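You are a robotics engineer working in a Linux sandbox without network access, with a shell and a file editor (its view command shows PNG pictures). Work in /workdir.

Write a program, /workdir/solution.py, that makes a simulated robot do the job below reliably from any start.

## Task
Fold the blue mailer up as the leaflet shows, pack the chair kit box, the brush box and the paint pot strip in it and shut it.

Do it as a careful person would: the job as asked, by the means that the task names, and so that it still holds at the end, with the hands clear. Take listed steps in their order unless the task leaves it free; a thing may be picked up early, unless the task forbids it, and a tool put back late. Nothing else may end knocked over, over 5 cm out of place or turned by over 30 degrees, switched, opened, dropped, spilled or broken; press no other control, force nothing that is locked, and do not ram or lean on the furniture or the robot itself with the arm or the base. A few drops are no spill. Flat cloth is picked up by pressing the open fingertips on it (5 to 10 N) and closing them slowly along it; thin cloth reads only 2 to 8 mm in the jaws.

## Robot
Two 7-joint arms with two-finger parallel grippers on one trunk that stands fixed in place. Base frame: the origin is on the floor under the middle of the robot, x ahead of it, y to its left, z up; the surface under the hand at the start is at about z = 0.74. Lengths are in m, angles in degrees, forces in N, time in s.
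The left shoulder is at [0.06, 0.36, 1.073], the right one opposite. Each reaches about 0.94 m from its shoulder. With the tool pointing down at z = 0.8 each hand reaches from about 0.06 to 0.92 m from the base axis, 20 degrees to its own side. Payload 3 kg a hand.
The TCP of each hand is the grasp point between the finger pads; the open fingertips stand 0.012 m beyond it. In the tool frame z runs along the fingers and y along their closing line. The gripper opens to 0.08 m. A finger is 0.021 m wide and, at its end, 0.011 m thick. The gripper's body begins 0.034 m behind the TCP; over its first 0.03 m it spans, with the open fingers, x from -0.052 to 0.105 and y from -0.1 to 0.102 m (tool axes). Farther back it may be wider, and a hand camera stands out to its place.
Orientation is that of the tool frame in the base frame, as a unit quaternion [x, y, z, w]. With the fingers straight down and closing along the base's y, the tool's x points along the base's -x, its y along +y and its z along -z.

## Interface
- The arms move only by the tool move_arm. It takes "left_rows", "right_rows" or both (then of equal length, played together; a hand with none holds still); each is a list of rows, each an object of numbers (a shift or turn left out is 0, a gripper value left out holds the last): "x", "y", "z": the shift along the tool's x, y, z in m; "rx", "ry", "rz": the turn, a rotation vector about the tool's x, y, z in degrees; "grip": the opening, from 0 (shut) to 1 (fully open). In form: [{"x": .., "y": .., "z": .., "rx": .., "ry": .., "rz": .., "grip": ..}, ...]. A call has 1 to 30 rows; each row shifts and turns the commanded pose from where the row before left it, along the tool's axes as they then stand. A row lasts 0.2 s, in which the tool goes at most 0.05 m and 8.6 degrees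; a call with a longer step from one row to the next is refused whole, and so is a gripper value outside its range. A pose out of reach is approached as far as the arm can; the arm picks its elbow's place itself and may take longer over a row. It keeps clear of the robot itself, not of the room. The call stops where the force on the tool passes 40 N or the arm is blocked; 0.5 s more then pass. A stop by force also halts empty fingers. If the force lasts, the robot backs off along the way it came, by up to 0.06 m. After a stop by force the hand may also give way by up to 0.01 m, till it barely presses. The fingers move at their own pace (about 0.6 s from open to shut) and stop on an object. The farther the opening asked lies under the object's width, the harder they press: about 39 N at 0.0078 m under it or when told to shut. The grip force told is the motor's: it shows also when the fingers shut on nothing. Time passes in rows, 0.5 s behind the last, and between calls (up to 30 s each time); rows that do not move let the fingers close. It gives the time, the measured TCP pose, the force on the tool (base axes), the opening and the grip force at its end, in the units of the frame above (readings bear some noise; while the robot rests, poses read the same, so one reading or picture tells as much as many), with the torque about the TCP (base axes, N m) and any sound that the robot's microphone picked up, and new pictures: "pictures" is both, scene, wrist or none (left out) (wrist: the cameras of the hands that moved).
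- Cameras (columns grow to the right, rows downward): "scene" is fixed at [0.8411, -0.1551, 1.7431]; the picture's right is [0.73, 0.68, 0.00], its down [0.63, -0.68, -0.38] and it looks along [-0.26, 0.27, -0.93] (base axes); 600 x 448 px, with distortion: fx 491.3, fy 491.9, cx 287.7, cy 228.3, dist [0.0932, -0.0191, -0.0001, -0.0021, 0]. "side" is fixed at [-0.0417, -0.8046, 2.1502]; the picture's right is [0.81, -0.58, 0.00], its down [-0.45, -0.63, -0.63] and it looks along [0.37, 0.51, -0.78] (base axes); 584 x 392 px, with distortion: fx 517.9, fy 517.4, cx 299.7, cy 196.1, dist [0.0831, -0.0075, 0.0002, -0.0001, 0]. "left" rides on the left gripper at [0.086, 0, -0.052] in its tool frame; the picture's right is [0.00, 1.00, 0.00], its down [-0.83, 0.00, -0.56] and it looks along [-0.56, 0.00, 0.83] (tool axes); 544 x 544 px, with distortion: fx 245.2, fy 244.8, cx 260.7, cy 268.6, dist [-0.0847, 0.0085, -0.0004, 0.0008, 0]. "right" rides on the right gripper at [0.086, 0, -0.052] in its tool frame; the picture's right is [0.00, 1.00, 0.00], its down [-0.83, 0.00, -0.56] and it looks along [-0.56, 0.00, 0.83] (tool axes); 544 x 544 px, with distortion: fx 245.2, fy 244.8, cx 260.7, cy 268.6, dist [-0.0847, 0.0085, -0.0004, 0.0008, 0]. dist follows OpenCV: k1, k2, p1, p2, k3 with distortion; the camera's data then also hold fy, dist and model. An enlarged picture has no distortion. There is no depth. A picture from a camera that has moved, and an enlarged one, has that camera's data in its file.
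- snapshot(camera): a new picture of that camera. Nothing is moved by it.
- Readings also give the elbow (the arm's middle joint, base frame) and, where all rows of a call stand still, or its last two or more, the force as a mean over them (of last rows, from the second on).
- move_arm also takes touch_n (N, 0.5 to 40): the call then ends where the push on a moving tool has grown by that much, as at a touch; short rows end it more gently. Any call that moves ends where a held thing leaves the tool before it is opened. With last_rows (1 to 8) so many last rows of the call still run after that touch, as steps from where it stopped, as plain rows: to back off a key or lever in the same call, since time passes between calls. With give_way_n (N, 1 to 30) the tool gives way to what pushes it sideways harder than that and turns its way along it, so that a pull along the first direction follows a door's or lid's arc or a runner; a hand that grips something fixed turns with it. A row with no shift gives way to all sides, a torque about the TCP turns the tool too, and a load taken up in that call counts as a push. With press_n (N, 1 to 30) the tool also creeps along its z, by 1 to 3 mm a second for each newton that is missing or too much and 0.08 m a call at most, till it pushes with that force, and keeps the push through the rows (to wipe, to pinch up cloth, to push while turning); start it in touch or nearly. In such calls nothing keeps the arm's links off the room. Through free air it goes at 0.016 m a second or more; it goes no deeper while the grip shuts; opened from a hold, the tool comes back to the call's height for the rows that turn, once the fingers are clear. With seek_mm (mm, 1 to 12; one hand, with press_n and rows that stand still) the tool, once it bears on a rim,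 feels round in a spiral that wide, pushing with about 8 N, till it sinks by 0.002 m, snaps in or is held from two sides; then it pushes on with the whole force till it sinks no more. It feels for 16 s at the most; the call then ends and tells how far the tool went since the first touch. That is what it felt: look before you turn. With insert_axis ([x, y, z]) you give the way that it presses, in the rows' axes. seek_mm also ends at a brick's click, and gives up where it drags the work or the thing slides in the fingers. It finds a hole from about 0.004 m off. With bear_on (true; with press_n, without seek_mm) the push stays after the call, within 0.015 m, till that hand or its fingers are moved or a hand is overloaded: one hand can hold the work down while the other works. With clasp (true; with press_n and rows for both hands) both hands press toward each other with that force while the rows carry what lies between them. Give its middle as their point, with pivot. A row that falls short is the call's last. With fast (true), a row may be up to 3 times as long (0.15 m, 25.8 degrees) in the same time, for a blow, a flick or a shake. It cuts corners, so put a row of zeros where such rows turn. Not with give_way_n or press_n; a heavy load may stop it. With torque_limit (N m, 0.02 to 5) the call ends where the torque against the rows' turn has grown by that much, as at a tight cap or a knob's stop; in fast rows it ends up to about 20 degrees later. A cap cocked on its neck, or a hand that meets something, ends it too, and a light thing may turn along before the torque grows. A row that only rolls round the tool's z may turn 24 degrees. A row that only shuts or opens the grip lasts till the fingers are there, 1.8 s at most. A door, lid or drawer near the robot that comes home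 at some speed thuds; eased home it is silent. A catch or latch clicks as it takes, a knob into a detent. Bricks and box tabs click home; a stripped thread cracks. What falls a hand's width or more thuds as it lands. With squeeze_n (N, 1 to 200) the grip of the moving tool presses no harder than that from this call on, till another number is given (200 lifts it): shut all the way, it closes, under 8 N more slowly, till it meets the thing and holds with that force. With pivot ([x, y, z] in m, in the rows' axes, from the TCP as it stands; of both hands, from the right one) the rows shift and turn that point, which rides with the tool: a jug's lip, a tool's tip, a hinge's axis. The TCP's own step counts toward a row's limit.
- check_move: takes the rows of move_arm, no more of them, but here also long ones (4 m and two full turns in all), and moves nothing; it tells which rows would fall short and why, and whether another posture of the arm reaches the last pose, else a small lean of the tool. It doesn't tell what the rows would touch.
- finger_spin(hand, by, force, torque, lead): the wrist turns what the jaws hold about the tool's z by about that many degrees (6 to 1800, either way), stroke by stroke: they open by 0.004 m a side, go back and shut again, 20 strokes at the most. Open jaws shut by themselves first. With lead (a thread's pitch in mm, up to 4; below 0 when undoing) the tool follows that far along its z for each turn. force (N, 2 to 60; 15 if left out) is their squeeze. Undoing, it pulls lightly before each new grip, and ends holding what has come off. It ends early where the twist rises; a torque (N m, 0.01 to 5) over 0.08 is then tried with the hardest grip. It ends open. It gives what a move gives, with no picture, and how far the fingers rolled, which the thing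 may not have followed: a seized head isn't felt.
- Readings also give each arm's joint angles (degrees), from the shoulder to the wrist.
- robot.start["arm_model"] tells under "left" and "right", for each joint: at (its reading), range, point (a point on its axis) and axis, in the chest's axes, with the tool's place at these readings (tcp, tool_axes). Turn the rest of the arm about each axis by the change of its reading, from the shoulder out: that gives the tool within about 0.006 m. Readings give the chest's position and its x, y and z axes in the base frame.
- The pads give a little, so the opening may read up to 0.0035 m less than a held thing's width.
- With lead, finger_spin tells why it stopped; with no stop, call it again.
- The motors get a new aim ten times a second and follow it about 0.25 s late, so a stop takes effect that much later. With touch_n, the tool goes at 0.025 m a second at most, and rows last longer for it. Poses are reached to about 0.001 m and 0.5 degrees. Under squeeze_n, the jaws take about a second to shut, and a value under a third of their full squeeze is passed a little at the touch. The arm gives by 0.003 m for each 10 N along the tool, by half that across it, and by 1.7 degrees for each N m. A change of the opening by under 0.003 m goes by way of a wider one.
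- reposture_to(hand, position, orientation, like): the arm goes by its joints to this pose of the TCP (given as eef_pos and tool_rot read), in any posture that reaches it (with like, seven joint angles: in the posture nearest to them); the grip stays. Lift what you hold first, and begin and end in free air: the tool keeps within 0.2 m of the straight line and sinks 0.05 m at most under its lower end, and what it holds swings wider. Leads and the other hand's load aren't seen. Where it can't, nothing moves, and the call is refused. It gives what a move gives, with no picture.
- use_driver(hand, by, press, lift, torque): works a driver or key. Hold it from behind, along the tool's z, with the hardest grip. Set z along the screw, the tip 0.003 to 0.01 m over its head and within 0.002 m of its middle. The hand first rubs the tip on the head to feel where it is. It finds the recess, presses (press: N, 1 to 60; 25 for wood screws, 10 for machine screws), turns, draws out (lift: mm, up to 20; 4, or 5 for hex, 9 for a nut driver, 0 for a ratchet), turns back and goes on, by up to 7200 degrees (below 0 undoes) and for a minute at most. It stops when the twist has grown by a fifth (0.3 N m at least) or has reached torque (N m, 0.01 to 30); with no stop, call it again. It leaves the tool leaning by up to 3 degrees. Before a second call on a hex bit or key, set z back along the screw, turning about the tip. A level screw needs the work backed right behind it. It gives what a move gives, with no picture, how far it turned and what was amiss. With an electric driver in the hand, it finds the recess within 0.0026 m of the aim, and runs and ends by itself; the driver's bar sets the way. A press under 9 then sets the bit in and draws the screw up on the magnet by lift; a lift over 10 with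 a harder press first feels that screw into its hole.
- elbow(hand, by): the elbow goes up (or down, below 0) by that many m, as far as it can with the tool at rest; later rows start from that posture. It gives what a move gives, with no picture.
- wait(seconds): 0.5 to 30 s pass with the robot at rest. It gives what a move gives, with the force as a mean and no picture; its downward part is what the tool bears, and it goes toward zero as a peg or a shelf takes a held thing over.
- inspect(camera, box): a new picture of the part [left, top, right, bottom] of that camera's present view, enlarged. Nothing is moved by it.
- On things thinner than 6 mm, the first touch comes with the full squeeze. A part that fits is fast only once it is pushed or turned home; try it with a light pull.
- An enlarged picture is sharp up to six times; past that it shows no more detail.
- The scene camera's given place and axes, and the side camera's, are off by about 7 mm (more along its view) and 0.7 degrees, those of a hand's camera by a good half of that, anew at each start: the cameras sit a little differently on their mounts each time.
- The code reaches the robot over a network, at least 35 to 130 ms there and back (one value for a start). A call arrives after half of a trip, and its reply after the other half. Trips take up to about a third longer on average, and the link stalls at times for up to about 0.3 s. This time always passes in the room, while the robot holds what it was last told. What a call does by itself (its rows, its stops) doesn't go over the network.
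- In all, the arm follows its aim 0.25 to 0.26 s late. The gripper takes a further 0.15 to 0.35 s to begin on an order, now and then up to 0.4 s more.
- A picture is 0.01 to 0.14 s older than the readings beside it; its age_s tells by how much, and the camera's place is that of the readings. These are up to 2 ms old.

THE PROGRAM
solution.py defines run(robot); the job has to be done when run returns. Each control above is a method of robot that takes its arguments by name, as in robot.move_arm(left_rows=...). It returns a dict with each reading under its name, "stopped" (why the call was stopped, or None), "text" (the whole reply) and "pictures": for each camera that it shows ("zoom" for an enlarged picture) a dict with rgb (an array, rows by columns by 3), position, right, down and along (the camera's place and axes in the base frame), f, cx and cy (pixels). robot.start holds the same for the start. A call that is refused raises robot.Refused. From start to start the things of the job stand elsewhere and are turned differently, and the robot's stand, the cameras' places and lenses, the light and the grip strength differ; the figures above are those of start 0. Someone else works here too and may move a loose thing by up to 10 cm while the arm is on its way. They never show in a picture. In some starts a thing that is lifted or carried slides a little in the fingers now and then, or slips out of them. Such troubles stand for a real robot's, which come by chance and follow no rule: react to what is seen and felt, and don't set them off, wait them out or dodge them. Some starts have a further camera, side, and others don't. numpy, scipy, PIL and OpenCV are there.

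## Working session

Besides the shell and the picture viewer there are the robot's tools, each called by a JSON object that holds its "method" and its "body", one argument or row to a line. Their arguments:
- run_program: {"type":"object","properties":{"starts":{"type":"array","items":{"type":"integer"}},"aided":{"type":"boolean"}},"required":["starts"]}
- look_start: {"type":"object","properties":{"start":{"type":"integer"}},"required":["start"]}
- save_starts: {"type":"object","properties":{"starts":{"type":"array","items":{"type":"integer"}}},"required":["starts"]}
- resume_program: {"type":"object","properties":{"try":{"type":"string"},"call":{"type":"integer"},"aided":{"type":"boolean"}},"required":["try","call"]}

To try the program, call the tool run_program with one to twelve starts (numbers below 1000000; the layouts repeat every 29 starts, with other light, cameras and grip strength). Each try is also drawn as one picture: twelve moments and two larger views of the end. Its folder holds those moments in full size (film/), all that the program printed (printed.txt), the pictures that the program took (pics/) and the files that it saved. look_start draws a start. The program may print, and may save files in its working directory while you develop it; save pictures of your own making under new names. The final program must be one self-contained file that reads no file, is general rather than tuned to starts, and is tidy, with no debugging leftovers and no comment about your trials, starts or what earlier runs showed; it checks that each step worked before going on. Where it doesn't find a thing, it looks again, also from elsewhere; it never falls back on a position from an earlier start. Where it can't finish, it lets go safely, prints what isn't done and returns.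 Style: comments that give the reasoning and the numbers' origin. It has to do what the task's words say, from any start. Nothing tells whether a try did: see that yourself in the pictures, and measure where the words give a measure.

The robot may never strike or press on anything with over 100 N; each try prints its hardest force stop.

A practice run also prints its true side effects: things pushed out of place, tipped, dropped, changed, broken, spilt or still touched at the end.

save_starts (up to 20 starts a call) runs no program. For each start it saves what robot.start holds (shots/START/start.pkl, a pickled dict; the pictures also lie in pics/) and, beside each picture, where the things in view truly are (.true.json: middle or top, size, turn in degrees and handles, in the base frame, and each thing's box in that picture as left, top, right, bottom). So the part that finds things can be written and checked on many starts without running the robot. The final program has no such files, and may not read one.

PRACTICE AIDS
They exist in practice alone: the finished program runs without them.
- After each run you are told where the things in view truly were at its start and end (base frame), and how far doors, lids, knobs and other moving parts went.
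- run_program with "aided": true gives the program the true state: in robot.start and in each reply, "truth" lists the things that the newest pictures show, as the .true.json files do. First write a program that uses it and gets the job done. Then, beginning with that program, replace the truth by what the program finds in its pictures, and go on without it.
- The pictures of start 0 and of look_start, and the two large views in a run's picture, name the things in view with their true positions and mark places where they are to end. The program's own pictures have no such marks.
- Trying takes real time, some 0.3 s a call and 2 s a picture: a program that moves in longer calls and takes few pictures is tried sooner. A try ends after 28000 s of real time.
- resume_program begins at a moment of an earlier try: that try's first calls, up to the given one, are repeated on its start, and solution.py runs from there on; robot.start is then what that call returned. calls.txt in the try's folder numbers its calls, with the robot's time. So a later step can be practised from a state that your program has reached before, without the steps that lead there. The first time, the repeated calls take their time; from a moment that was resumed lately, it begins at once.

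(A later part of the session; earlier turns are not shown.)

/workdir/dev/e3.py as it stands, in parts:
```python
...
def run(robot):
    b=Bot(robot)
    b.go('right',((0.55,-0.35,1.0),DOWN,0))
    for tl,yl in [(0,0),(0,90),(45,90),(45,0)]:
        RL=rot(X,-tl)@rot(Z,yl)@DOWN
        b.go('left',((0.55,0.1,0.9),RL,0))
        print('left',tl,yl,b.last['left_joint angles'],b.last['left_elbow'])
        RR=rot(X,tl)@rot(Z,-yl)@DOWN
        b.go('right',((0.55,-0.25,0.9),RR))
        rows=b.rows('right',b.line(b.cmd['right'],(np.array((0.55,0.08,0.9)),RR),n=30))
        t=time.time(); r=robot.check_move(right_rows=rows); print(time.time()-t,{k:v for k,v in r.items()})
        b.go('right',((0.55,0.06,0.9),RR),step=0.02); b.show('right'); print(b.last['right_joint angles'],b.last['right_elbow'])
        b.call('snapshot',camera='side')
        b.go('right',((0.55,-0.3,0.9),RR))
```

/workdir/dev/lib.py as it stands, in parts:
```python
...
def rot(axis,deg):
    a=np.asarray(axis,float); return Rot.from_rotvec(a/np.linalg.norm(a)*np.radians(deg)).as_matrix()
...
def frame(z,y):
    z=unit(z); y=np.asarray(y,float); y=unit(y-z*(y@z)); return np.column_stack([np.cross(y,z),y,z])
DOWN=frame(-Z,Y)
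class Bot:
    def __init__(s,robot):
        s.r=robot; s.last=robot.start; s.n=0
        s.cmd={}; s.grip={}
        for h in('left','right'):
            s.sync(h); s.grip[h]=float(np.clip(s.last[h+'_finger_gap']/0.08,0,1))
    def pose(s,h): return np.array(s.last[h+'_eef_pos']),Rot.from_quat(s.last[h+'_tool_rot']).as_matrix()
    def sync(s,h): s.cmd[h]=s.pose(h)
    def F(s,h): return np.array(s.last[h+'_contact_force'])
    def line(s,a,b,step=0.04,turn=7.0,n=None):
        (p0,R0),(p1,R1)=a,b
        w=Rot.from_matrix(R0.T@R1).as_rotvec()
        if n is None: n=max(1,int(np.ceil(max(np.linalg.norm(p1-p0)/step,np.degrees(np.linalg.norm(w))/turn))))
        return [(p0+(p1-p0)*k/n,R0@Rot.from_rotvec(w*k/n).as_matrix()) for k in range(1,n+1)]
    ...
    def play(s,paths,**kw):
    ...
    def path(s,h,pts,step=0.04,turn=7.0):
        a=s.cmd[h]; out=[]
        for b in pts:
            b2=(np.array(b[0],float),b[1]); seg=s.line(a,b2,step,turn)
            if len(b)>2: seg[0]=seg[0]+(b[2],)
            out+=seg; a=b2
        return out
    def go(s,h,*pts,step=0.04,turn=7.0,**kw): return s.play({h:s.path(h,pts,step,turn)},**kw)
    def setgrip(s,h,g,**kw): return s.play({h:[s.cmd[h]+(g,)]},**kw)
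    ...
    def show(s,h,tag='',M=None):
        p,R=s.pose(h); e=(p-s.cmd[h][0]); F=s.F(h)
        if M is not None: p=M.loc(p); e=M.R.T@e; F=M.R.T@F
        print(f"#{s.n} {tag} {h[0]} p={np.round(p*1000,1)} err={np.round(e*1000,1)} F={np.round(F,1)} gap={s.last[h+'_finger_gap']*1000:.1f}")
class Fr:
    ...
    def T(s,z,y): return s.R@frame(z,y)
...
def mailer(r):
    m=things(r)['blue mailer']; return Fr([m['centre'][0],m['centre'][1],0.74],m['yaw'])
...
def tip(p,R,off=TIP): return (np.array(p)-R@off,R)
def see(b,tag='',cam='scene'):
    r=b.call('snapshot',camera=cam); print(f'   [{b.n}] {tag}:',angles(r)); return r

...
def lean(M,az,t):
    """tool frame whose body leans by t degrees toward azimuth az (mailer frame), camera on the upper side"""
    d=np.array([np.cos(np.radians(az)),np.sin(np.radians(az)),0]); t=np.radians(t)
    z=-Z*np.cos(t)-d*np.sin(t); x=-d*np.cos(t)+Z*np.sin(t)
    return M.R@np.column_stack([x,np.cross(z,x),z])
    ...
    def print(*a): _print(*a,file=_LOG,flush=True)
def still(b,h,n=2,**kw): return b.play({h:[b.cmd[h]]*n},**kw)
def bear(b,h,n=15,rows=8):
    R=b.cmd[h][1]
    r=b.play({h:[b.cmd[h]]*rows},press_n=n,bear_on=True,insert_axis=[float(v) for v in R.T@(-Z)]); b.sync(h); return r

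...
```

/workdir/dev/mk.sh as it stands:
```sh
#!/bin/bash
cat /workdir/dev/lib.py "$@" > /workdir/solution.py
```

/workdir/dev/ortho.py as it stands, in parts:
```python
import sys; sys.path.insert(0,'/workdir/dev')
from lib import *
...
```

{"method": "run_program", "body": {
  "starts": [25],
  "aided": true
}}

```text
start 25: the program crashed; ended at 92 s after 56 calls; force stops 0; side effects: mailer front is still touched; mailer left front ear is still touched; picture: runs/025_start25/film.png
truly, at the start (base frame, m): blue mailer middle [0.596, 0.073, 0.741], turned -99.0 degrees; chair kit box middle [0.525, -0.408, 0.76], turned -6.0 degrees; blue mailer inside top [0.6, 0.073, 0.743], turned -99.0 degrees; brush box middle [0.534, -0.324, 0.76], turned -6.0 degrees; paint pot strip middle [0.542, -0.249, 0.76], turned -6.0 degrees; blue mailer left back ear middle [0.694, 0.167, 0.741], turned to 0.0 degrees (shut 90.0, open 0.0); blue mailer left outer wall middle [0.614, 0.194, 0.741], turned to -0.0 degrees (shut 90.0, open 0.0); blue mailer back wall middle [0.68, 0.061, 0.741], turned to -0.0 degrees (shut 90.0, open 0.0); blue mailer left wall top middle [0.619, 0.231, 0.741], turned to -0.0 degrees (shut 90.0, open 0.0); blue mailer left front ear middle [0.529, 0.192, 0.741], turned to -0.0 degrees (shut 90.0, open 0.0); blue mailer left inner wall middle [0.625, 0.266, 0.741], turned to -0.0 degrees (shut 90.0, open 0.0); blue mailer left lid wing middle [0.777, 0.149, 0.741], turned to 0.0 degrees (shut 90.0, open 0.0); blue mailer front wall middle [0.512, 0.086, 0.741], turned to 0.0 degrees (shut 90.0, open 0.0); blue mailer lid middle [0.762, 0.048, 0.741], turned to -0.0 degrees (shut 90.0, open 0.0); blue mailer right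 back ear middle [0.662, -0.045, 0.741], turned to 0.0 degrees (shut 90.0, open 0.0); blue mailer right outer wall middle [0.578, -0.047, 0.741], turned to -0.0 degrees (shut 90.0, open 0.0)
truly, at the end (base frame, m): blue mailer middle [0.514, 0.062, 0.742], turned -93.0 degrees; chair kit box middle [0.525, -0.408, 0.76], turned -6.0 degrees; blue mailer inside top [0.518, 0.062, 0.743], turned -93.0 degrees; brush box middle [0.534, -0.324, 0.76], turned -6.0 degrees; paint pot strip middle [0.542, -0.249, 0.76], turned -6.0 degrees; blue mailer left front ear middle [0.446, 0.163, 0.772], turned to -54.8 degrees (shut 90.0, open 0.0); blue mailer right front ear middle [0.455, -0.043, 0.774], turned to 0.1 degrees (shut 90.0, open 0.0); blue mailer front wall middle [0.459, 0.065, 0.775], turned to 83.4 degrees (shut 90.0, open 0.0); blue mailer left outer wall middle [0.52, 0.184, 0.742], turned to 0.0 degrees (shut 90.0, open 0.0); blue mailer right outer wall middle [0.509, -0.06, 0.742], turned to 0.3 degrees (shut 90.0, open 0.0); blue mailer left wall top middle [0.522, 0.221, 0.742], turned to 0.0 degrees (shut 90.0, open 0.0); blue mailer right wall top middle [0.507, -0.097, 0.742], turned to 0.0 degrees (shut 90.0, open 0.0); blue mailer left inner wall middle [0.523, 0.257, 0.742], turned to 0.0 degrees (shut 90.0, open 0.0); blue mailer right inner wall middle [0.505, -0.133, 0.743], turned to -0.0 degrees (shut 90.0, open 0.0); blue mailer right back ear middle [0.593, -0.049, 0.742], turned to 0.9 degrees (shut 90.0, open 0.0); blue mailer left back ear middle [0.603, 0.166, 0.742], turned to 0.1 degrees (shut 90.0, open 0.0)
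truly, parts that move: blue mailer left back ear turns from 90 (shut) to 0 (open) degrees: 0 at the start, 0 to 0.1 on the way, 0.1 at the end; blue mailer left outer wall turns from 90 (shut) to 0 (open) degrees: -0 at the start, -0 to 0.9 on the way, 0 at the end; blue mailer back wall turns from 90 (shut) to 0 (open) degrees: -0 at the start, -0 to 4 on the way, 0.4 at the end; blue mailer left wall top turns from 90 (shut) to 0 (open) degrees: -0 at the start, -0 to -0 on the way, 0 at the end; blue mailer left front ear turns from 90 (shut) to 0 (open) degrees: -0 at the start, -70.5 to 0.1 on the way, -54.8 at the end; blue mailer left inner wall turns from 90 (shut) to 0 (open) degrees: -0 at the start, -0 to -0 on the way, 0 at the end; blue mailer left lid wing turns from 90 (shut) to 0 (open) degrees: 0 at the start, 0 to 0 on the way, 0 at the end; blue mailer front wall turns from 90 (shut) to 0 (open) degrees: 0 at the start, -0.2 to 84.5 on the way, 83.4 at the end
Traceback (most recent call last):
  File "solution.py", line 161, in run
    b.play({h:[ear(u) for u in np.linspace(a,f,int(abs(f-a)/6)+2)[1:]]}); a=f; b.setgrip(h,0)
    ~~~~~~^^^^^^^^^^^^^^^^^^^^^^^^^^^^^^^^^^^^^^^^^^^^^^^^^^^^^^^^^^^^^^
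  File "solution.py", line 41, in play
    s.last=s.r.move_arm(**a,**kw); s.n+=1
           ~~~~~~~~~~~~^^^^^^^^^^
Refused: row 1 steps farther than a row can; nothing moved
```

```bash
cd /workdir; dev/lg
```

```text
/workdir/runs/025_start25
   [2] drag: | [0.596, 0.073, 0.741] yaw -99.0 tilt 0
#5 down r p=[-0.5 -0.5 15. ] err=[0. 0. 0.] F=[ 1.6 -0.7  4.8] gap=79.9
#6 dragged r p=[ 15.1 -79.2  15. ] err=[0. 0. 0.] F=[0.4 0.7 6.2] gap=79.5
   [8] drag: | [0.561, 0.072, 0.741] yaw -95.0 tilt 0
#11 down r p=[ 1.1  0.4 15.1] err=[0. 0. 0.] F=[1.7 0.9 4.8] gap=80.0
#12 dragged r p=[ 10.7 -79.9  14.9] err=[0. 0. 0.] F=[-1.   1.2  2.5] gap=79.9
   [14] drag: | [0.531, 0.072, 0.742] yaw -94.0 tilt 0
#17 down r p=[-0.3 -0.9 14.9] err=[0. 0. 0.] F=[ 1.  -1.   4.3] gap=79.7
#18 dragged r p=[  7.2 -49.8  14.9] err=[0. 0. 0.] F=[-0.4  1.8  4.8] gap=79.7
   [20] drag: | [0.511, 0.071, 0.742] yaw -92.0 tilt 0
#23 down r p=[-0.8 -0.3 14.9] err=[0. 0. 0.] F=[ 1.9 -0.7  6.8] gap=80.0
#24 dragged r p=[  1.3 -11.7  15.1] err=[0. 0. 0.] F=[-0.2  2.   7. ] gap=79.8
   [26] drag: | [0.508, 0.07, 0.742] yaw -91.0 tilt 0
#34 pinch r p=[ 74.  -94.8  34.2] err=[ 2. -2. -2.] F=[ 1.5 -2.3 -0.9] gap=7.0
   [35] : BW=3 FW=25 LOW=1 ROW=1 | [0.514, 0.067, 0.744] yaw -88.0 tilt 3
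#37 up r p=[ 72.5 -56.2  57.7] err=[ 0.5 -0.   2.4] F=[ 0.2 -1.1  8.1] gap=7.7
   [38] : FW=66 RBE=1 ROW=1 | [0.526, 0.065, 0.742] yaw -90.0 tilt 0
-30 held -35.2 Tz -0.046 free -16.0 wall 83.3 -91.0
  stopped: stopped in row 10 (left hand): the arm was blocked (arm near the other arm)
  stopped: stopped in row 2 (left hand): the arm was blocked (arm near the other arm);
-70 held -70.5 Tz -0.057 free -54.8 wall 83.4 -93.0
```

View /workdir/runs/025_start25/film.png

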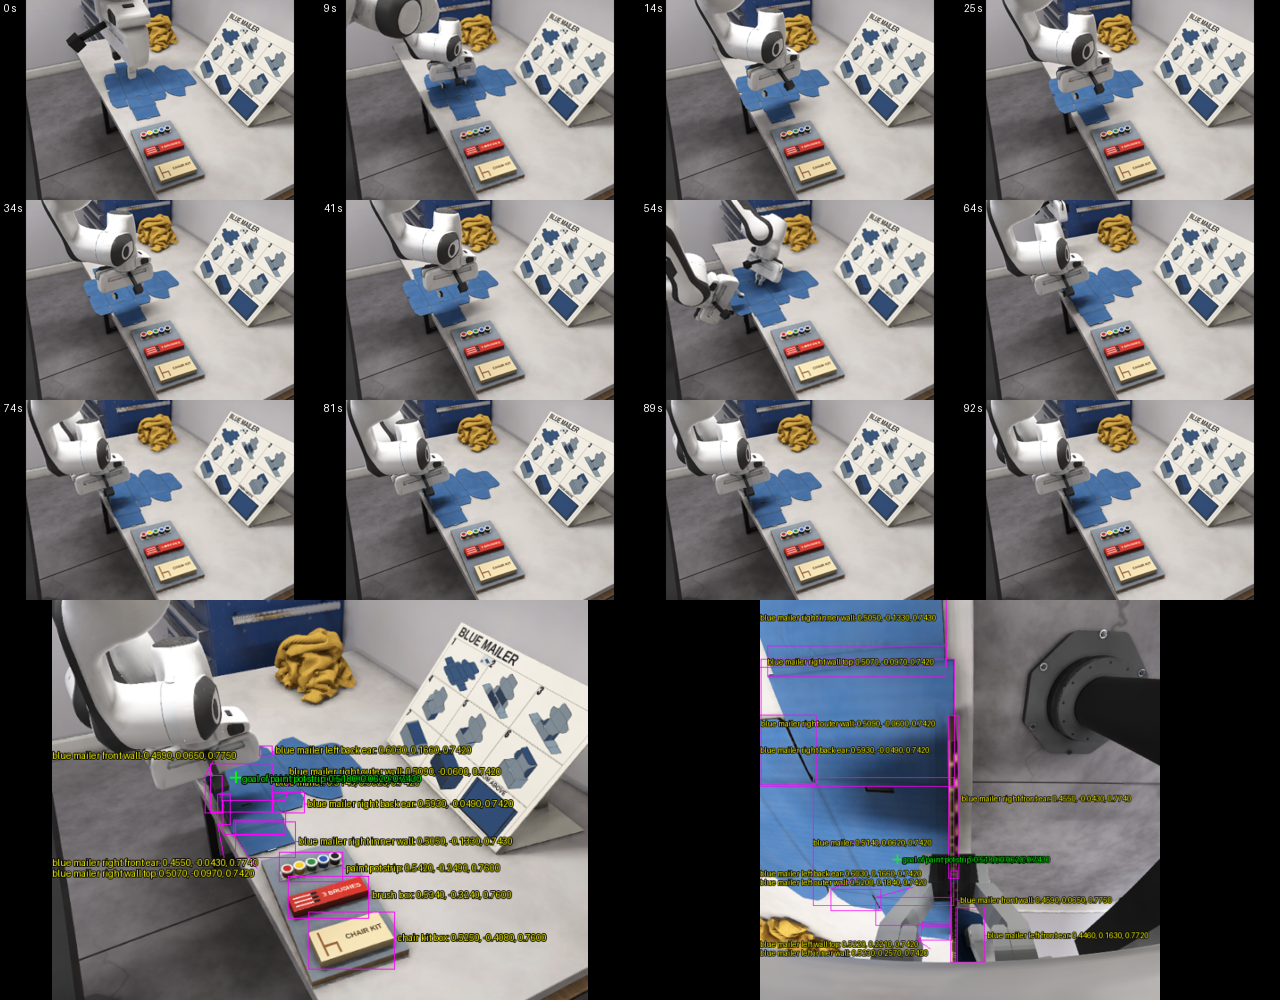

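```bash
cd /workdir; tail -22 runs/025_start25/calls.txt | cut -c1-220; ls runs/025_start25/film runs/025_start25/pics | head -40
```

```text
34 58.4 s move_arm
35 58.5 s snapshot
36 61.1 s move_arm
37 63.5 s move_arm
38 63.6 s snapshot
39 66.8 s move_arm
40 68.6 s move_arm
41 70.5 s move_arm
42 72.2 s move_arm
43 74.4 s move_arm
44 74.5 s snapshot
45 79.7 s move_arm
46 80.7 s move_arm
47 80.8 s snapshot
48 82.1 s move_arm
49 83.9 s move_arm
50 87.2 s move_arm
51 89.4 s move_arm
52 89.5 s snapshot
53 90.6 s move_arm
54 91.6 s move_arm
55 91.7 s snapshot
runs/025_start25/film:
00_0s.png
01_9s.png
02_14s.png
03_25s.png
04_34s.png
05_41s.png
06_54s.png
07_64s.png
08_74s.png
09_81s.png
10_89s.png
11_92s.png

runs/025_start25/pics:
000_left.json
000_left.png
000_right.json
000_right.png
000_scene.json
000_scene.png
000_side.json
000_side.png
002_scene.json
002_scene.png
010_scene.json
010_scene.png
018_scene.json
018_scene.png
025_scene.json
025_scene.png
032_scene.json
032_scene.png
043_scene.json
043_scene.png
046_scene.json
046_scene.png
054_scene.json
054_scene.png
058_scene.json
```

```bash
cd /workdir
cat > dev/sim.py <<'E'
"""Offline replica: card with crease law, two floating compliant hands, arm IK for reach."""
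import mujoco, numpy as np, cv2, pickle, copy
from scipy.spatial import ConvexHull
from scipy.spatial.transform import Rotation as Rot
def rect(x0,x1,y0,y1): return [(x0,y0),(x1,y0),(x1,y1),(x0,y1)]
def mir(P,sx=1,sy=1): return [(x*sx,y*sy) for x,y in P]
EAR=[(85,54.3),(127,54.3),(132,59),(132,101),(107,114.5),(85,116)]
WING=[(77.2,121.7),(86.7,122.5),(96.4,125.8),(105.6,131.1),(115.8,140),(125.6,150.3),(135,163),(135,191),(77.2,212.2)]
TUCK=[(72.5,218.1),(72.5,259),(69.6,270),(61.5,278),(50.5,281)]
PAN={'front wall':('base',(0,-51.5),(0,-1),170,rect(-85,85,-117,-51.5)),
     'back wall':('base',(0,51.5),(0,1),170,rect(-85,85,51.5,118.6)),
     'lid':('back wall',(0,118.6),(0,1),155,rect(-77.5,77.5,118.6,218.1)),
     'tuck':('lid',(0,218.1),(0,1),145,TUCK+mir(TUCK,-1)[::-1])}
for n,s in(('left',-1),('right',1)):
    PAN[n+' front ear']=('front wall',(85*s,-85),(s,0),62,mir(EAR,s,-1))
    PAN[n+' back ear']=('back wall',(85*s,85),(s,0),62,mir(EAR,s))
    PAN[n+' outer wall']=('base',(88.2*s,0),(s,0),103,mir(rect(88.2,155.3,-52.7,52.7),s))
    PAN[n+' wall top']=(n+' outer wall',(155.3*s,0),(s,0),97,mir(rect(155.3,162.2,-48.7,48.7),s))
    PAN[n+' inner wall']=(n+' wall top',(162.2*s,0),(s,0),97,mir([(162.2,-48.5),(226.5,-45.6),(226.5,45.6),(162.2,48.5)],s))
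    PAN[n+' lid wing']=('lid',(77.2*s,167),(s,0),90,mir(WING,s))
ITEMS={'chair kit box':(112,52,16),'brush box':(125,32,16),'paint pot strip':(108,22,16)}
def V(a): return ' '.join(f'{v:.6g}' for v in np.ravel(a))
def boxv(x0,x1,y0,y1,z0,z1): return np.array([(x,y,z) for x in(x0,x1) for y in(y0,y1) for z in(z0,z1)],float)
def cylv(r,z0,z1,n=14): return np.array([(r*np.cos(a),r*np.sin(a),z) for a in np.arange(n)*2*np.pi/n for z in(z0,z1)])
class Arm:
    def __init__(s,m):
        s.at=np.radians(m['at']); s.rng=np.radians(m['range']); s.pt=np.array(m['point'])+[0,0,1.073]; s.ax=np.array(m['axis']); s.ax/=np.linalg.norm(s.ax,axis=1)[:,None]
        s.tcp=np.array(m['tcp'])+[0,0,1.073]; s.R=Rot.from_matrix(np.array(m['tool_axes']).T).as_matrix(); s.q=s.at.copy()
    def fk(s,q):
        R=np.eye(3); t=np.zeros(3); P=[];A=[]
        for i in range(7):
            P.append(R@s.pt[i]+t); A.append(R@s.ax[i])
            Q=cv2.Rodrigues(s.ax[i]*(q[i]-s.at[i]))[0]; t=t+R@(s.pt[i]-Q@s.pt[i]); R=R@Q
        return R@s.tcp+t,R@s.R,np.array(P),np.array(A)
    def ik(s,p,R,q=None,n=12):
        q=(s.q if q is None else q).copy(); mid=s.rng.mean(1); half=(s.rng[:,1]-s.rng[:,0])/2
        for k in range(n):
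            p1,R1,P,A=s.fk(q); e=np.r_[p-p1,0.3*cv2.Rodrigues(R@R1.T)[0].ravel()]
            J=np.vstack([np.cross(A,p1-P).T,0.3*A.T]); Ji=J.T@np.linalg.inv(J@J.T+1e-4*np.eye(6))
            u=(q-mid)/half; g=-0.3*u**7-0.02*np.array([q[0],0,q[2],0,q[4],0,0])
            dq=Ji@e+(k<n-3)*(np.eye(7)-np.linalg.pinv(J)@J)@g
            q=np.clip(q+dq*min(1,0.3/np.abs(dq).max()),s.rng[:,0],s.rng[:,1])
        p1,R1,_,_=s.fk(q); return q,np.linalg.norm(p1-p)+0.2*np.linalg.norm(cv2.Rodrigues(R@R1.T)[0])
    def balls(s,q):
        p,R,P,A=s.fk(q); out=[]
        def cap(a,b,r): out.extend([(*(a+(b-a)*t),r) for t in np.linspace(0,1,4)])
        cap(P[3]-0.06*A[3],P[3]+0.06*A[3],0.06); cap(P[4]-0.31*A[4],P[4]-0.21*A[4],0.06)
        cap(P[4]-0.2*A[4]-0.05*A[5],P[4]-0.075*A[5],0.04); cap(P[5]-0.07*A[5],P[5]+0.01*A[5],0.052)
        w=p-0.207*R[:,2]; cap(w-0.045*R[:,2],w+0.08*R[:,2],0.045); cap(P[5],w,0.05)
        return np.array(out)
class Sim:
    class Refused(Exception): pass
    def __init__(s,edge=0.452,c=(0.458,0.1),yaw=-90,start=25,mu=0.4,kc=0.25,board=(0.6,-0.33,0)):
        s.meshes={}; s.edge=edge; s.kc=kc
        def geom(name,v,extra=''):
            s.meshes[name]=np.array(v,float)/1000; return f'<geom name="{name}" type="mesh" mesh="{name}" {extra}/>'
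        def panel(n,org):
            if n=='base': h=(0,0); poly=rect(-88.2,88.2,-51.5,51.5); x=f'<body name="base" pos="{c[0]} {c[1]} 0.7415" euler="0 0 {yaw}"><freejoint/>'
            else:
                _,h,d,L,poly=PAN[n]; k=kc*L/170
                x=f'<body name="{n}" pos="{V((np.r_[h,0]-np.r_[org,0])/1000)}"><joint name="{n}" axis="{d[1]} {-d[0]} 0" stiffness="{k}" damping="{k*0.02}" frictionloss="{k*0.13}" solimpfriction="0.999 0.9999 0.001" solreffriction="0.004 1" armature="2e-5" range="-120 178"/>'
            x+=geom(n,[(a-h[0],b-h[1],z) for a,b in poly for z in(-1.5,1.5)],'density="150"')
            return x+''.join(panel(k,h) for k,v in PAN.items() if v[0]==n)+'</body>'
        body=panel('base',None)+geom('table',boxv(edge*1e3,edge*1e3+700,-600,700,705,740)); eq=''; act=''
        Rb=Rot.from_euler('z',board[2],degrees=True)
        body+=geom('board',Rb.apply(boxv(-75,75,-125,125,740,752))+[board[0]*1e3,board[1]*1e3,0])
        for (n,d),o in zip(ITEMS.items(),(-85,0,75)):
            body+=f'<body name="{n}" pos="{V(Rb.apply([0,o/1e3,0.76])+[board[0],board[1],0])}" euler="0 0 {board[2]}"><freejoint/>'+geom(n,boxv(-d[0]/2,d[0]/2,-d[1]/2,d[1]/2,-8,8),'mass="0.04"')+'</body>'
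        st=pickle.load(open(f'/workdir/shots/{start}/start.pkl','rb')); s.arm={h:Arm(st['arm_model'][h]) for h in('left','right')}; s.cmd={}
        for h in('left','right'):
            p=np.array(st[h+'_eef_pos']); H=h[0].upper(); s.cmd[h]=(p,np.diag([-1.,1,-1]))
            body+=f'<body name="m{h}" mocap="true" pos="{V(p)}" quat="0 0 1 0"/><body name="w{h}" pos="{V(p)}" quat="0 0 1 0" gravcomp="1"><freejoint/><inertial pos="0 0 0" mass="20" diaginertia=".3 .3 .3"/><body name="{h}" gravcomp="1"><inertial pos="0 0 0" mass=".3" diaginertia=".002 .002 .002"/>'
            for i,a in enumerate(np.eye(3)): body+=f'<joint name="{h}s{i}" type="slide" axis="{V(a)}" stiffness="{(6667,6667,3333)[i]}" damping="100"/>'
            for i,a in enumerate(np.eye(3)): body+=f'<joint name="{h}r{i}" axis="{V(a)}" stiffness="33.7" damping=".6"/>'
            body+=geom(H+'body',boxv(-31,31,-100,100,-100,-34))+geom(H+'cyl',cylv(51,-160,-43))+geom(H+'cam',boxv(81,102,-12,12,-72,-49))
            for g in(1,-1):
                f=H+('+' if g>0 else '-')
                body+=f'<body name="{f}" gravcomp="1"><inertial pos="0 0 0" mass=".1" diaginertia="1e-4 1e-4 1e-4"/><joint name="{f}" type="slide" axis="0 {g} 0" range="0 .04" damping="30"/>'
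                body+=geom(f+'tip',boxv(-10.5,10.5,0,11*g,-7,12),'condim="4"')+geom(f+'shank',np.r_[boxv(-10.5,10.5,1*g,13*g,-7,-7),boxv(-10.5,10.5,6*g,26*g,-34,-34)])+'</body>'
            body+='</body></body>'
            eq+=f'<weld body1="w{h}" body2="m{h}" solref=".01 1" solimp=".999 .9999 .001"/><joint joint1="{H}+" joint2="{H}-" solref=".004 1" solimp=".999 .9999 .001"/>'
            act+=f'<position name="{h}" joint="{H}+" kp="20000" forcerange="-78 78"/>'
        for n,g in(('left',-1),('right',1)): eq+=f'<connect name="{n}" site1="tab{n}" site2="slot{n}" active="false" solref=".01 1"/>'
        for n,g in(('left',-1),('right',1)):
            body=body.replace(f'<geom name="{n} inner wall"',f'<site name="tab{n}" pos="{g*0.0668} 0 0"/><geom name="{n} inner wall"').replace('<geom name="base"',f'<site name="slot{n}" pos="{g*0.0813} 0 0.0003"/><geom name="base"')
        ex=''.join(f'<exclude body1="{H}+" body2="{H}-"/>' for H in'LR')
        xml=f'''<mujoco><option timestep=".002" integrator="implicitfast" cone="elliptic" impratio="3"/><default><geom friction="{mu} .002 0" solref=".004 1" solimp=".98 .999 .0005"/></default>
        <asset>{''.join(f'<mesh name="{n}" vertex="{V(v)}"/>' for n,v in s.meshes.items())}</asset><worldbody>{body}</worldbody><contact>{ex}</contact><equality>{eq}</equality><actuator>{act}</actuator></mujoco>'''
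        s.m=mujoco.MjModel.from_xml_string(xml); s.d=mujoco.MjData(s.m); m,d=s.m,s.d
        s.adr=np.array([m.joint(n).qposadr[0] for n in PAN]); s.gn=[m.geom(i).name for i in range(m.ngeom)]
        for H in'LR':
            for g in'+-': d.joint(H+g).qpos=0.04
        d.ctrl[:]=0.04; s.grip={h:1. for h in s.cmd}; s.bear={}; s.sq={h:39 for h in s.cmd}; s.frames=[]; s.touch={}; s.notes={}; s.sound=[]; s.rec=None; s.pk=0
        s.faces={}
        for i,n in enumerate(s.gn):
            v=m.mesh_vert[m.mesh_vertadr[m.geom_dataid[i]]:][:m.mesh_vertnum[m.geom_dataid[i]]].astype(float); hl=ConvexHull(v); F={}
            for t,e in zip(hl.simplices,hl.equations): F.setdefault(tuple(np.round(e[:3],2)+0.),set()).update(t)
            s.faces[n]=[]
            for e,t in F.items():
                P=v[list(t)]; u=P[0]-P.mean(0); w=np.cross(e,u); s.faces[n].append((np.array(e),P[np.argsort(np.arctan2((P-P.mean(0))@w,(P-P.mean(0))@u))]))
        s.run(0.2); s.start=s.read()
    def save(s,f): pickle.dump(dict(d=copy.copy(s.d),sp=s.m.qpos_spring.copy(),o={k:getattr(s,k) for k in('cmd','grip','bear','sq','arm')}),open(f,'wb'))
    def load(s,f):
        k=pickle.load(open(f,'rb')); s.d=k['d']; s.m.qpos_spring[:]=k['sp']; s.__dict__.update(k['o']); mujoco.mj_forward(s.m,s.d); s.start=s.read()
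    def pose(s,n): b=s.d.body(n); return b.xpos.copy(),b.xmat.reshape(3,3).copy()
    def force(s,h):
        a=s.m.joint(h+'s0').qposadr[0]; q=s.d.qpos[a:a+6]; R=s.pose(h)[1]; return R@(q[:3]*(6667,6667,3333)),R@q[3:]*33.7
    def tick(s,tgt):
        m,d=s.m,s.d
        for i,h in enumerate(('left','right')):
            p,R=tgt[h]; d.mocap_pos[i]=p; mujoco.mju_mat2Quat(d.mocap_quat[i],np.ascontiguousarray(R).ravel())
            now=d.joint(h[0].upper()+'+').qpos[0]; want=max(s.grip[h]*0.04 if s.grip[h]>0.01 else -1,now-s.sq[h]/1e4)
            d.ctrl[i]+=np.clip(want-d.ctrl[i],-0.00067,0.00067)
        th=np.degrees(d.qpos[s.adr]); r=np.degrees(m.qpos_spring[s.adr])
        r=np.where(th-r>23,np.maximum(r,np.minimum(0.63*th-14.5,th-23)),r); m.qpos_spring[s.adr]=np.radians(np.minimum(r,th+25))
        mujoco.mj_step(m,d,nstep=5)
        for n in('left','right'):
            e=m.equality(n).id
            if not d.eq_active[e] and np.linalg.norm(d.site('tab'+n).xpos-d.site('slot'+n).xpos)<0.002: d.eq_active[e]=1; s.sound.append('click')
    def watch(s):
        f=np.zeros(6); o={}
        for i in range(s.d.ncon):
            c=s.d.contact[i]; a,b=sorted((s.gn[c.geom1],s.gn[c.geom2]))
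            if b in('table','board') and a[0] not in'LR' or a in('table','board'): continue
            mujoco.mj_contactForce(s.m,s.d,i,f); o[a,b]=o.get((a,b),0)+f[0]
        for k,v in o.items():
            if v>0.3: s.touch[k]=max(s.touch.get(k,0),v)
    def run(s,T,to=None,press=None):
        a=dict(s.cmd); to=to or {}; n=int(round(T/0.01)); off={h:np.zeros(3) for h in a}
        w={h:cv2.Rodrigues(a[h][1].T@to[h][1])[0].ravel() for h in to}; pr={**s.bear,**(press or {})}
        for k in range(1,n+1):
            for h,(N,ax) in pr.items():
                u=s.cmd[h][1]@ax; f=-s.force(h)[0]@u; off[h]=off[h]+u*0.01*(max(0.016,0.002*N) if f<0.3 else np.clip(0.0015*(N-f),-0.03,0.03))
            for h in a: s.cmd[h]=(a[h][0]+off[h]+(to[h][0]-a[h][0])*k/n,a[h][1]@cv2.Rodrigues(w[h]*k/n)[0]) if h in to else (a[h][0]+off[h],a[h][1])
            s.tick(s.cmd)
            if k%5==0: s.watch()
            for h in to:
                F=s.force(h)[0]; s.pk=max(s.pk,np.linalg.norm(F))
                if np.linalg.norm(F)>40: return 'the force passed its limit '+h
                if s.tn and np.linalg.norm(F-s.F0[h])>s.tn: return 'touch'
    def reach(s):
        for h,A in s.arm.items():
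            A.q,e=A.ik(*s.cmd[h],n=6); mg=np.degrees(np.minimum(A.q-A.rng[:,0],A.rng[:,1]-A.q))
            if e>0.003: s.notes['REACH '+h]=max(s.notes.get('REACH '+h,0),round(e*1000))
            if mg.min()<6: s.notes[f'lim {h} j{mg.argmin()+1}']=round(np.degrees(A.q[mg.argmin()]))
        a,b=[A.balls(A.q) for A in s.arm.values()]
        g=(np.linalg.norm(a[:,None,:3]-b[None,:,:3],axis=2)-a[:,None,3]-b[None,:,3]).min()
        if g<0.07: s.notes['armgap']=min(s.notes.get('armgap',99),round(g*1000))
        for h,k in(('left',a),('right',b)):
            z=(k[:,2]-k[:,3]-0.74)[(k[:,0]+k[:,3]>s.edge)|(k[:,0]-k[:,3]<0.2)]
            if len(z) and z.min()<0.04: s.notes['low '+h]=min(s.notes.get('low '+h,99),round(z.min()*1000))
    def move_arm(s,left_rows=None,right_rows=None,touch_n=None,press_n=None,bear_on=False,insert_axis=(0,0,1),squeeze_n=None,pictures=None,fast=False):
        rows={h:r for h,r in(('left',left_rows),('right',right_rows)) if r}; stop=None; s.tn=touch_n; s.F0={h:s.force(h)[0] for h in rows}; s.sound=[]
        for h in rows:
            s.bear.pop(h,None)
            if squeeze_n: s.sq[h]=min(39,squeeze_n)
        pr={h:(press_n,np.array(insert_axis,float)) for h in rows} if press_n else None
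        for i in range(len(list(rows.values())[0])):
            to={}; T=0.2
            for h,rs in rows.items():
                r=rs[i]; p,R=s.cmd[h]; dv=np.array([r.get(k,0) for k in'xyz']); w=np.array([r.get('r'+k,0) for k in'xyz'])
                assert np.linalg.norm(dv)<0.0501*(1+2*fast) and np.linalg.norm(w)<8.61*(1+2*fast),'row too long'
                to[h]=(p+R@dv,R@cv2.Rodrigues(np.radians(w))[0])
                if touch_n: T=max(T,np.linalg.norm(dv)/0.025)
                if 'grip' in r:
                    if not dv.any() or np.abs(np.r_[dv,w]).max()<1e-9: T=max(T,abs(r['grip']-s.grip[h])*0.7)
                    s.grip[h]=r['grip']
            stop=s.run(T,to,pr); s.reach()
            if s.rec and i%s.rec==s.rec-1: s.shot()
            if stop: break
        s.tn=None; s.run(0.3,None,pr)
        if bear_on: s.bear.update(pr)
        return s.read(stop)
    tn=None
    def snapshot(s,camera=None): return s.read()
    def wait(s,seconds): s.run(min(seconds,1)); return s.read()
    def read(s,stop=None):
        r=dict(stopped=stop,text='\n'.join('sound: '+k for k in s.sound),time=s.d.time)
        for h in s.cmd:
            p,R=s.pose(h); F,T=s.force(h)
            r.update({h+'_eef_pos':p,h+'_tool_rot':Rot.from_matrix(R).as_quat(),h+'_contact_force':F,h+'_torque':T,h+'_finger_gap':2*s.d.joint(h[0].upper()+'+').qpos[0],h+'_joint angles':np.degrees(s.arm[h].q)})
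        def thing(n,k):
            p,R=s.pose(k); return dict(name=n,centre=np.round(p,4).tolist(),yaw=round(np.degrees(np.arctan2(R[1,0],R[0,0])),1),tilt=round(np.degrees(np.arccos(min(1,R[2,2])))))
        r['truth']=[thing('blue mailer','base')]+[thing(n,n) for n in ITEMS]+[dict(name='blue mailer '+n,now=np.degrees(s.d.qpos[a])) for n,a in zip(PAN,s.adr)]
        return r
    def report(s):
        o={}
        for (a,b),v in s.touch.items():
            k=a.replace('+tip','t').replace('-tip','t').replace('+shank','s').replace('-shank','s')+'/'+(''.join(w[0] for w in b.split()).upper() if ' ' in b else b)
            if ' ' in a: k=''.join(w[0] for w in a.split()).upper()+k[len(a):]
            o[k]=max(o.get(k,0),v)
        t=' '.join(f'{k}:{v:.0f}' for k,v in sorted(o.items()))+f' peak {s.pk:.0f} '+(str(s.notes) if s.notes else ''); s.touch={}; s.notes={}; s.pk=0; return t
    views=((-150,30),); size=(400,300); scale=900; at=None
    def shot(s,tag=''):
        for az,el in s.views: s.frames.append(s.draw(az,el,tag))
    def draw(s,az,el,tag=''):
        W,H=s.size; az,el=np.radians([az,el]); n=np.array([np.cos(az)*np.cos(el),np.sin(az)*np.cos(el),np.sin(el)]); r=np.array([-np.sin(az),np.cos(az),0]); C=np.array([r,np.cross(r,n),n])
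        c=s.pose('base')[0]+[0,0,0.05] if s.at is None else np.array(s.at); im=np.full((H,W,3),245,np.uint8); zb=np.full((H,W),-1e9); yy,xx=np.mgrid[:H,:W]; wire=[]
        for i,g in enumerate(s.gn):
            R=s.d.geom_xmat[i].reshape(3,3); col=np.array((200,200,200) if g in('table','board') else (230,90,60) if g[0]=='L' else (60,170,60) if g[0]=='R' else (220,180,90) if g in ITEMS else (90,140,230))
            for e,P in s.faces[g]:
                N=C@R@e
                if N[2]<1e-3: continue
                Q=(P@R.T+s.d.geom_xpos[i]-c)@C.T*s.scale+[W/2,H/2,0]; pts=np.round(Q[:,:2]*16).astype(np.int32)
                if g[1:] in('body','cyl','cam'):
                    if g[1:]!='cyl' or len(P)>4 or i%1==0 and abs(N[2])<0.3: wire.append((pts,col))
                    continue
                k=np.zeros((H,W),np.uint8); cv2.fillConvexPoly(k,pts,1,8,4); cv2.polylines(k,[pts],True,2,1,8,4)
                z=np.minimum(Q[0,2]-((xx-Q[0,0])*N[0]+(yy-Q[0,1])*N[1])/N[2],Q[:,2].max()); ok=(k>0)&(z>zb)
                zb[ok]=z[ok]; im[ok]=col*(0.6+0.4*abs(N@[0.3,-0.7,0.65])); im[ok&(k==2)]=col*0.35
        for pts,col in wire: cv2.polylines(im,[pts],True,col.tolist(),1,cv2.LINE_AA,4)
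        cv2.putText(im,tag,(3,13),0,0.45,(0,0,0),1); cv2.rectangle(im,(0,0),(W-1,H-1),(0,0,0)); return im
    def sheet(s,cols=4,f='/workdir/tmp/s.png'):
        F=s.frames+[s.frames[0]*0]*(-len(s.frames)%cols); cv2.imwrite(f,np.vstack([np.hstack(F[i:i+cols]) for i in range(0,len(F),cols)])[...,::-1]); s.frames=[]
E
sed -i "s/^_LOG=.*/_LOG=open('log.txt','w') if __name__ not in('lib','__main__') else None/" dev/lib.py
cat > dev/t1.py <<'E'
import sys,time; sys.path.insert(0,'/workdir/dev')
from sim import *
exec(open('/workdir/dev/lib.py').read())
t=time.time(); S=Sim(c=(0.505,0.07)); b=Bot(S); M=mailer(S.start)
def st(tag): see(b,tag); print('      ',S.report()); S.shot(tag)
b.go('left',((0.5,0.45,1.05),DOWN))
RL=lean(M,150,25); h='right'; x=45
b.go('left',tip(M.P(-50,10,80),RL)+(0,)); b.go('left',tip(M.P(-50,10,12),RL),step=0.02); bear(b,'left',15); b.show('left','pin',M)
def Rt(t): return M.R@rot(X,-t)@frame(-Z,-Y)
def at(th,rad,a=None):
    t=np.radians(th); return (M.P(x,-51.5-rad*np.cos(t),1.5+rad*np.sin(t)),Rt((th if a is None else a)-90))
p,R=at(0,56,35)
b.go(h,(p+np.array([-0.03,0,0.08]),R,0.7),(p+np.array([-0.03,0,0.0]),R),step=0.02); b.go(h,(p,R),step=0.01); st('round')
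b.go(h,at(20,56,35),step=0.005); st('20')
b.play({h:[(q[0],q[1],0.7*(1-k/11)) for k,q in enumerate(b.line(b.cmd[h],at(40,56),n=12))]},squeeze_n=30); still(b,h,3); b.show(h,'pinch',M); st('pinch')
p,R=b.cmd['left']; b.go('left',(p+0.05*Z,R),((0.6,0.45,1.0),DOWN))
b.play({h:[at(u,56) for u in range(45,131,5)]}); b.show(h,'130',M); st('130')
b.setgrip(h,1); p,R=b.cmd[h]; b.go(h,(p-0.04*R[:,2],R)); st('free')
S.sheet(3); print(time.time()-t,S.d.time)
E
python3 dev/t1.py | sed -E 's/ [A-Z]+=-?0\b//g'
```

```text
#4 pin l p=[-54.9  12.9  18.3] err=[0. 0. 0.] F=[ 1.1 -0.6 15. ] gap=-20.8
   [7] round: ROW=1 | [0.5051, 0.0702, 0.7415] yaw -90.0 tilt 0
       Lt/base:8 peak 15 {'low left': -121}
   [9] 20: ROW=1 | [0.5051, 0.0702, 0.7416] yaw -90.0 tilt 0
       Lt/base:8 peak 0 {'low left': -121}
#11 pinch r p=[ 44.9 -94.5  37.8] err=[-0.1 -0.1  0.3] F=[-0.6 -0.1  1.1] gap=2.7
   [12] pinch: FW=40 | [0.5053, 0.07, 0.7416] yaw -89.8 tilt 0
       Lt/base:8 Rt/FW:34 peak 5 {'low left': -121}
#14 130 r p=[ 45.  -15.5  44.9] err=[0.  0.  0.5] F=[-0.  -0.2  2. ] gap=1.4
   [15] 130: BW=9 FW=122 RBE=1 RLW=1 RWT=-1 | [0.5179, 0.0694, 0.7494] yaw -90.1 tilt 9
       Rt/FW:45 peak 14 {'low left': -93}
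   [18] free: BW=1 FW=70 RBE=1 RLW=1 RWT=-1 | [0.5493, 0.0691, 0.7427] yaw -89.8 tilt 1
       Rs/FW:3 Rt/FW:8 Rt/base:3 peak 4 
14.675060510635376 26.999999999995914
```

```bash
cd /workdir; python3 - <<'E'
s=open('dev/sim.py').read()
s=s.replace('range="0 .04" damping="30"','range="0 .04" damping="30" armature="1" solreflimit=".004 1" solimplimit=".99 .999 .001"').replace('impratio="3"','impratio="20"')
open('dev/sim.py','w').write(s)
s=open('dev/t1.py').read()
s=s.replace("S.shot(tag)","S.shot(tag); print(np.round(b.last['left_joint angles']),np.round(b.last['right_joint angles']))")
open('dev/t1.py','w').write(s)
E
python3 -m cProfile -s tottime dev/t1.py | sed -E 's/ [A-Z]+=-?0\b//g' | head -42 | cut -c1-150
```

```text
#4 pin l p=[-54.6  12.6  18.3] err=[0. 0. 0.] F=[ 3.1 -1.8 15. ] gap=-0.0
   [7] round: ROW=1 | [0.5052, 0.0702, 0.7416] yaw -90.0 tilt 0
       Lt/base:8 peak 16 {'low left': -121}
[  4.  34.  19. 127.  31.  28.  51.] [  30.   40.   28.  133. -118.   64.   68.]
   [9] 20: ROW=1 | [0.5052, 0.0702, 0.7415] yaw -90.0 tilt 0
       Lt/base:8 peak 0 {'low left': -121}
[  3.  34.  19. 127.  31.  28.  52.] [  32.   35.   26.  134. -116.   60.   67.]
#11 pinch r p=[ 44.8 -94.3  37.5] err=[-0.2  0.1 -0. ] F=[-1.7  0.4  0. ] gap=2.7
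   [12] pinch: FW=40 | [0.5052, 0.0703, 0.7416] yaw -90.0 tilt 0
       Lt/base:8 Rt/FW:39 peak 4 {'low left': -121}
[  3.  34.  19. 127.  30.  28.  52.] [  35.   31.   20.  133. -112.   50.   63.]
#14 130 r p=[ 45.  -15.4  45.1] err=[-0.   0.1  0.7] F=[-0.1 -0.7  3. ] gap=2.8
   [15] 130: BW=3 FW=127 LFE=-1 RFE=-1 | [0.5088, 0.0706, 0.7438] yaw -90.0 tilt 3
       LFE/LOW:6 RFE/ROW:6 Rt/FW:71 base/LFE:8 base/RFE:8 peak 14 {'low left': -93}
[ -7.   5.  -2. 124.   0.  51. -10.] [  7.  55.  35.  90.  -5.  75. -50.]
   [18] free: FW=73 LFE=-1 RFE=-1 | [0.5509, 0.0705, 0.7416] yaw -89.7 tilt 0
       Rs/FW:2 Rt/FW:6 Rt/base:2 base/LFE:0 base/RFE:0 peak 3 
[ -7.   5.  -3. 124.   0.  51. -10.] [  9.  54.  32.  84.  -3.  81. -51.]
16.459364891052246 26.999999999995914
         1163981 function calls (1148728 primitive calls) in 16.479 seconds

   Ordered by: internal time

   ncalls  tottime  percall  cumtime  percall filename:lineno(function)
     2700    9.724    0.004    9.724    0.004 {built-in method mujoco._functions.mj_step}
        5    1.808    0.362    1.901    0.380 sim.py:196(draw)
     1792    0.405    0.000    0.670    0.000 sim.py:29(fk)
    16626    0.380    0.000    0.380    0.000 {Rodrigues}
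      224    0.261    0.001    1.865    0.008 sim.py:35(ik)
      540    0.145    0.000    0.181    0.000 sim.py:120(watch)
    10866    0.142    0.000    0.269    0.000 _linalg.py:2623(norm)
     1344    0.134    0.000    0.175    0.000 _linalg.py:1689(svd)
    73/37    0.125    0.002    0.855    0.023 {built-in method _imp.exec_dynamic}
      372    0.112    0.000    0.112    0.000 {built-in method marshal.loads}
    73/71    0.102    0.001    0.120    0.002 {built-in method _imp.create_dynamic}
     8028    0.099    0.000    0.099    0.000 _methods.py:98(_clip)
     1632    0.092    0.000    0.299    0.000 numeric.py:1556(cross)
     1344    0.086    0.000    0.355    0.000 _linalg.py:2178(pinv)
     9792    0.076    0.000    0.107    0.000 numeric.py:1420(normalize_axis_tuple)
    10753    0.073    0.000    0.073    0.000 {method 'dot' of 'numpy.ndarray' objects}
     1394    0.073    0.000    0.092    0.000 _index_tricks_impl.py:344(__getitem__)
     5784    0.067    0.000    0.067    0.000 {method 'reduce' of 'numpy.ufunc' objects}
```

View /workdir/tmp/s.png

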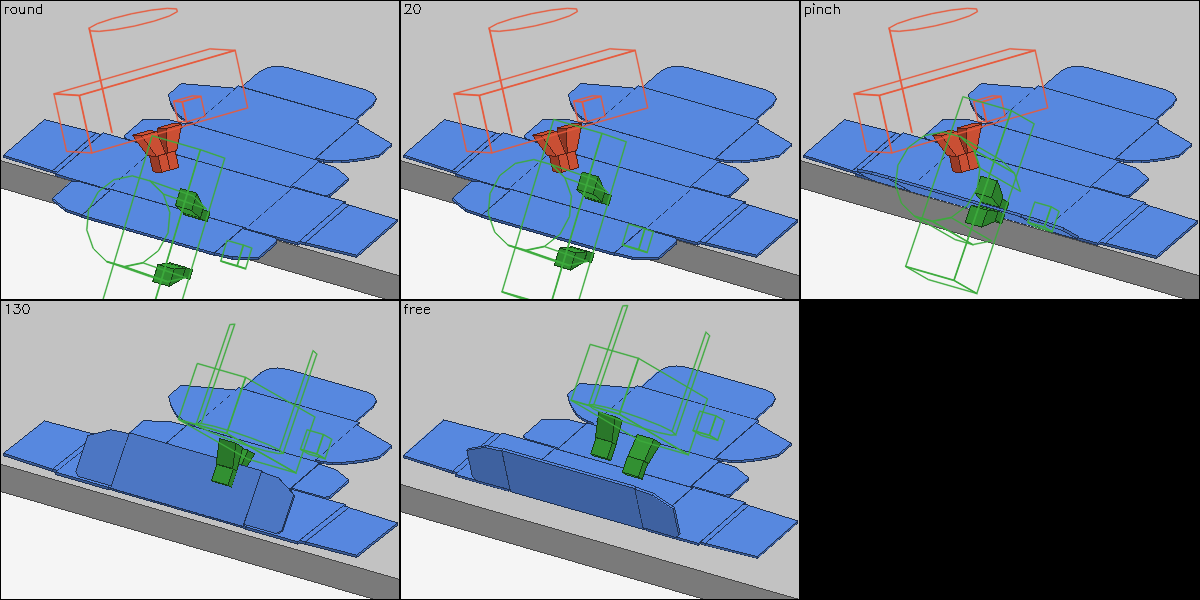

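```bash
cd /workdir; python3 - <<'E'
import pickle,numpy as np
st=pickle.load(open('shots/25/start.pkl','rb')); print(st['arm_model']['left'])
s=open('dev/sim.py').read()
s=s.replace("""            s.meshes[name]=np.array(v,float)/1000; return""","""            v=np.array(v,float)/1000; lo,hi=v.min(0),v.max(0); s.shape[name]=v
            if len(v)==8 and (np.isclose(v,lo)|np.isclose(v,hi)).all(): s.shape[name]=v-(lo+hi)/2; return f'<geom name="{name}" type="box" pos="{V((lo+hi)/2)}" size="{V((hi-lo)/2)}" {extra}/>'
            s.meshes[name]=v; return""").replace("s.meshes={};","s.meshes={}; s.shape={};")
s=s.replace("v=m.mesh_vert[m.mesh_vertadr[m.geom_dataid[i]]:][:m.mesh_vertnum[m.geom_dataid[i]]].astype(float);","v=m.mesh_vert[m.mesh_vertadr[m.geom_dataid[i]]:][:m.mesh_vertnum[m.geom_dataid[i]]].astype(float) if n in s.meshes else s.shape[n];")
s=s.replace('impratio="20"/>','impratio="20" tolerance="1e-6"><flag sleep="enable"/></option>' if 0 else 'impratio="20" tolerance="1e-6"/>')
s=s.replace("""            body+=f'<body name="{n}" pos="{V(Rb""","""            body+=f'<body name="{n}" pos="{V(Rb""").replace("""euler="0 0 {board[2]}"><freejoint/>'+""","""euler="0 0 {board[2]}">'+'<freejoint/>'*items+""").replace("board=(0.6,-0.33,0)):","board=(0.6,-0.33,0),items=False):")
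s=s.replace("""        ex=''.join(""","""        ex=''.join(f'<exclude body1="{a}" body2="{n} {e} ear"/>' for n in('left','right') for e in('front','back') for a in('base',))+''.join(""")
open('dev/sim.py','w').write(s)
E
python3 -m cProfile -s tottime dev/t1.py | sed -E 's/ [A-Z]+=-?0\b//g' | sed -n '12,26p' | cut -c1-150
```

```text
{'at': [15.61, 15.63, 5.61, 106.24, -1.78, 58.2, 21.94], 'range': [[-164.0, 164.0], [-99.0, 99.0], [-164.0, 164.0], [6.0, 174.0], [-164.0, 164.0], [-33.0, 179.0], [-209.0, 119.0]], 'point': [[0.06, 0.36, 0.0], [0.06, 0.36, 0.0], [0.142, 0.3371, 0.3043], [0.216, 0.3081, 0.2822], [0.56, 0.1722, 0.15], [0.56, 0.1722, 0.15], [0.6416, 0.1393, 0.043]], 'axis': [[0.0, 0.0, -1.0], [0.269, 0.9631, 0.0], [-0.2595, 0.0725, -0.963], [0.3584, 0.9332, -0.0263], [-0.7884, 0.3176, 0.5268], [0.3737, 0.9275, 0.0001], [-0.0001, 0.0, 1.0]], 'slides': [False, False, False, False, False, False, False], 'tcp': [0.6416, 0.1393, -0.057], 'tool_axes': [[-1.0, 0.0, -0.0001], [0.0, 1.0, 0.0], [0.0001, 0.0, -1.0]]}
#14 130 r p=[ 44.9 -15.5  45.1] err=[-0.1  0.   0.7] F=[-0.4 -0.9  3.2] gap=2.8
   [15] 130: FW=129 LFE=-2 RFE=-2 | [0.5054, 0.07, 0.7417] yaw -89.9 tilt 0
       LFE/LOW:10 RFE/ROW:10 Rt/FW:31 peak 14 {'low left': -93}
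[ -7.   5.  -2. 124.   0.  51. -10.] [  7.  55.  35.  90.  -5.  75. -50.]
   [18] free: FW=74 LFE=-2 RFE=-2 | [0.5497, 0.0702, 0.7415] yaw -89.7 tilt 0
       LFE/LOW:1 RFE/ROW:2 Rs/FW:3 Rt/FW:6 Rt/base:2 peak 4 
[ -7.   5.  -3. 124.   0.  51. -10.] [  9.  54.  32.  84.  -3.  81. -51.]
23.073416709899902 26.999999999995914
         1164308 function calls (1149063 primitive calls) in 23.200 seconds

   Ordered by: internal time

   ncalls  tottime  percall  cumtime  percall filename:lineno(function)
     2700   16.331    0.006   16.331    0.006 {built-in method mujoco._functions.mj_step}
        5    1.825    0.365    1.917    0.383 sim.py:198(draw)
```

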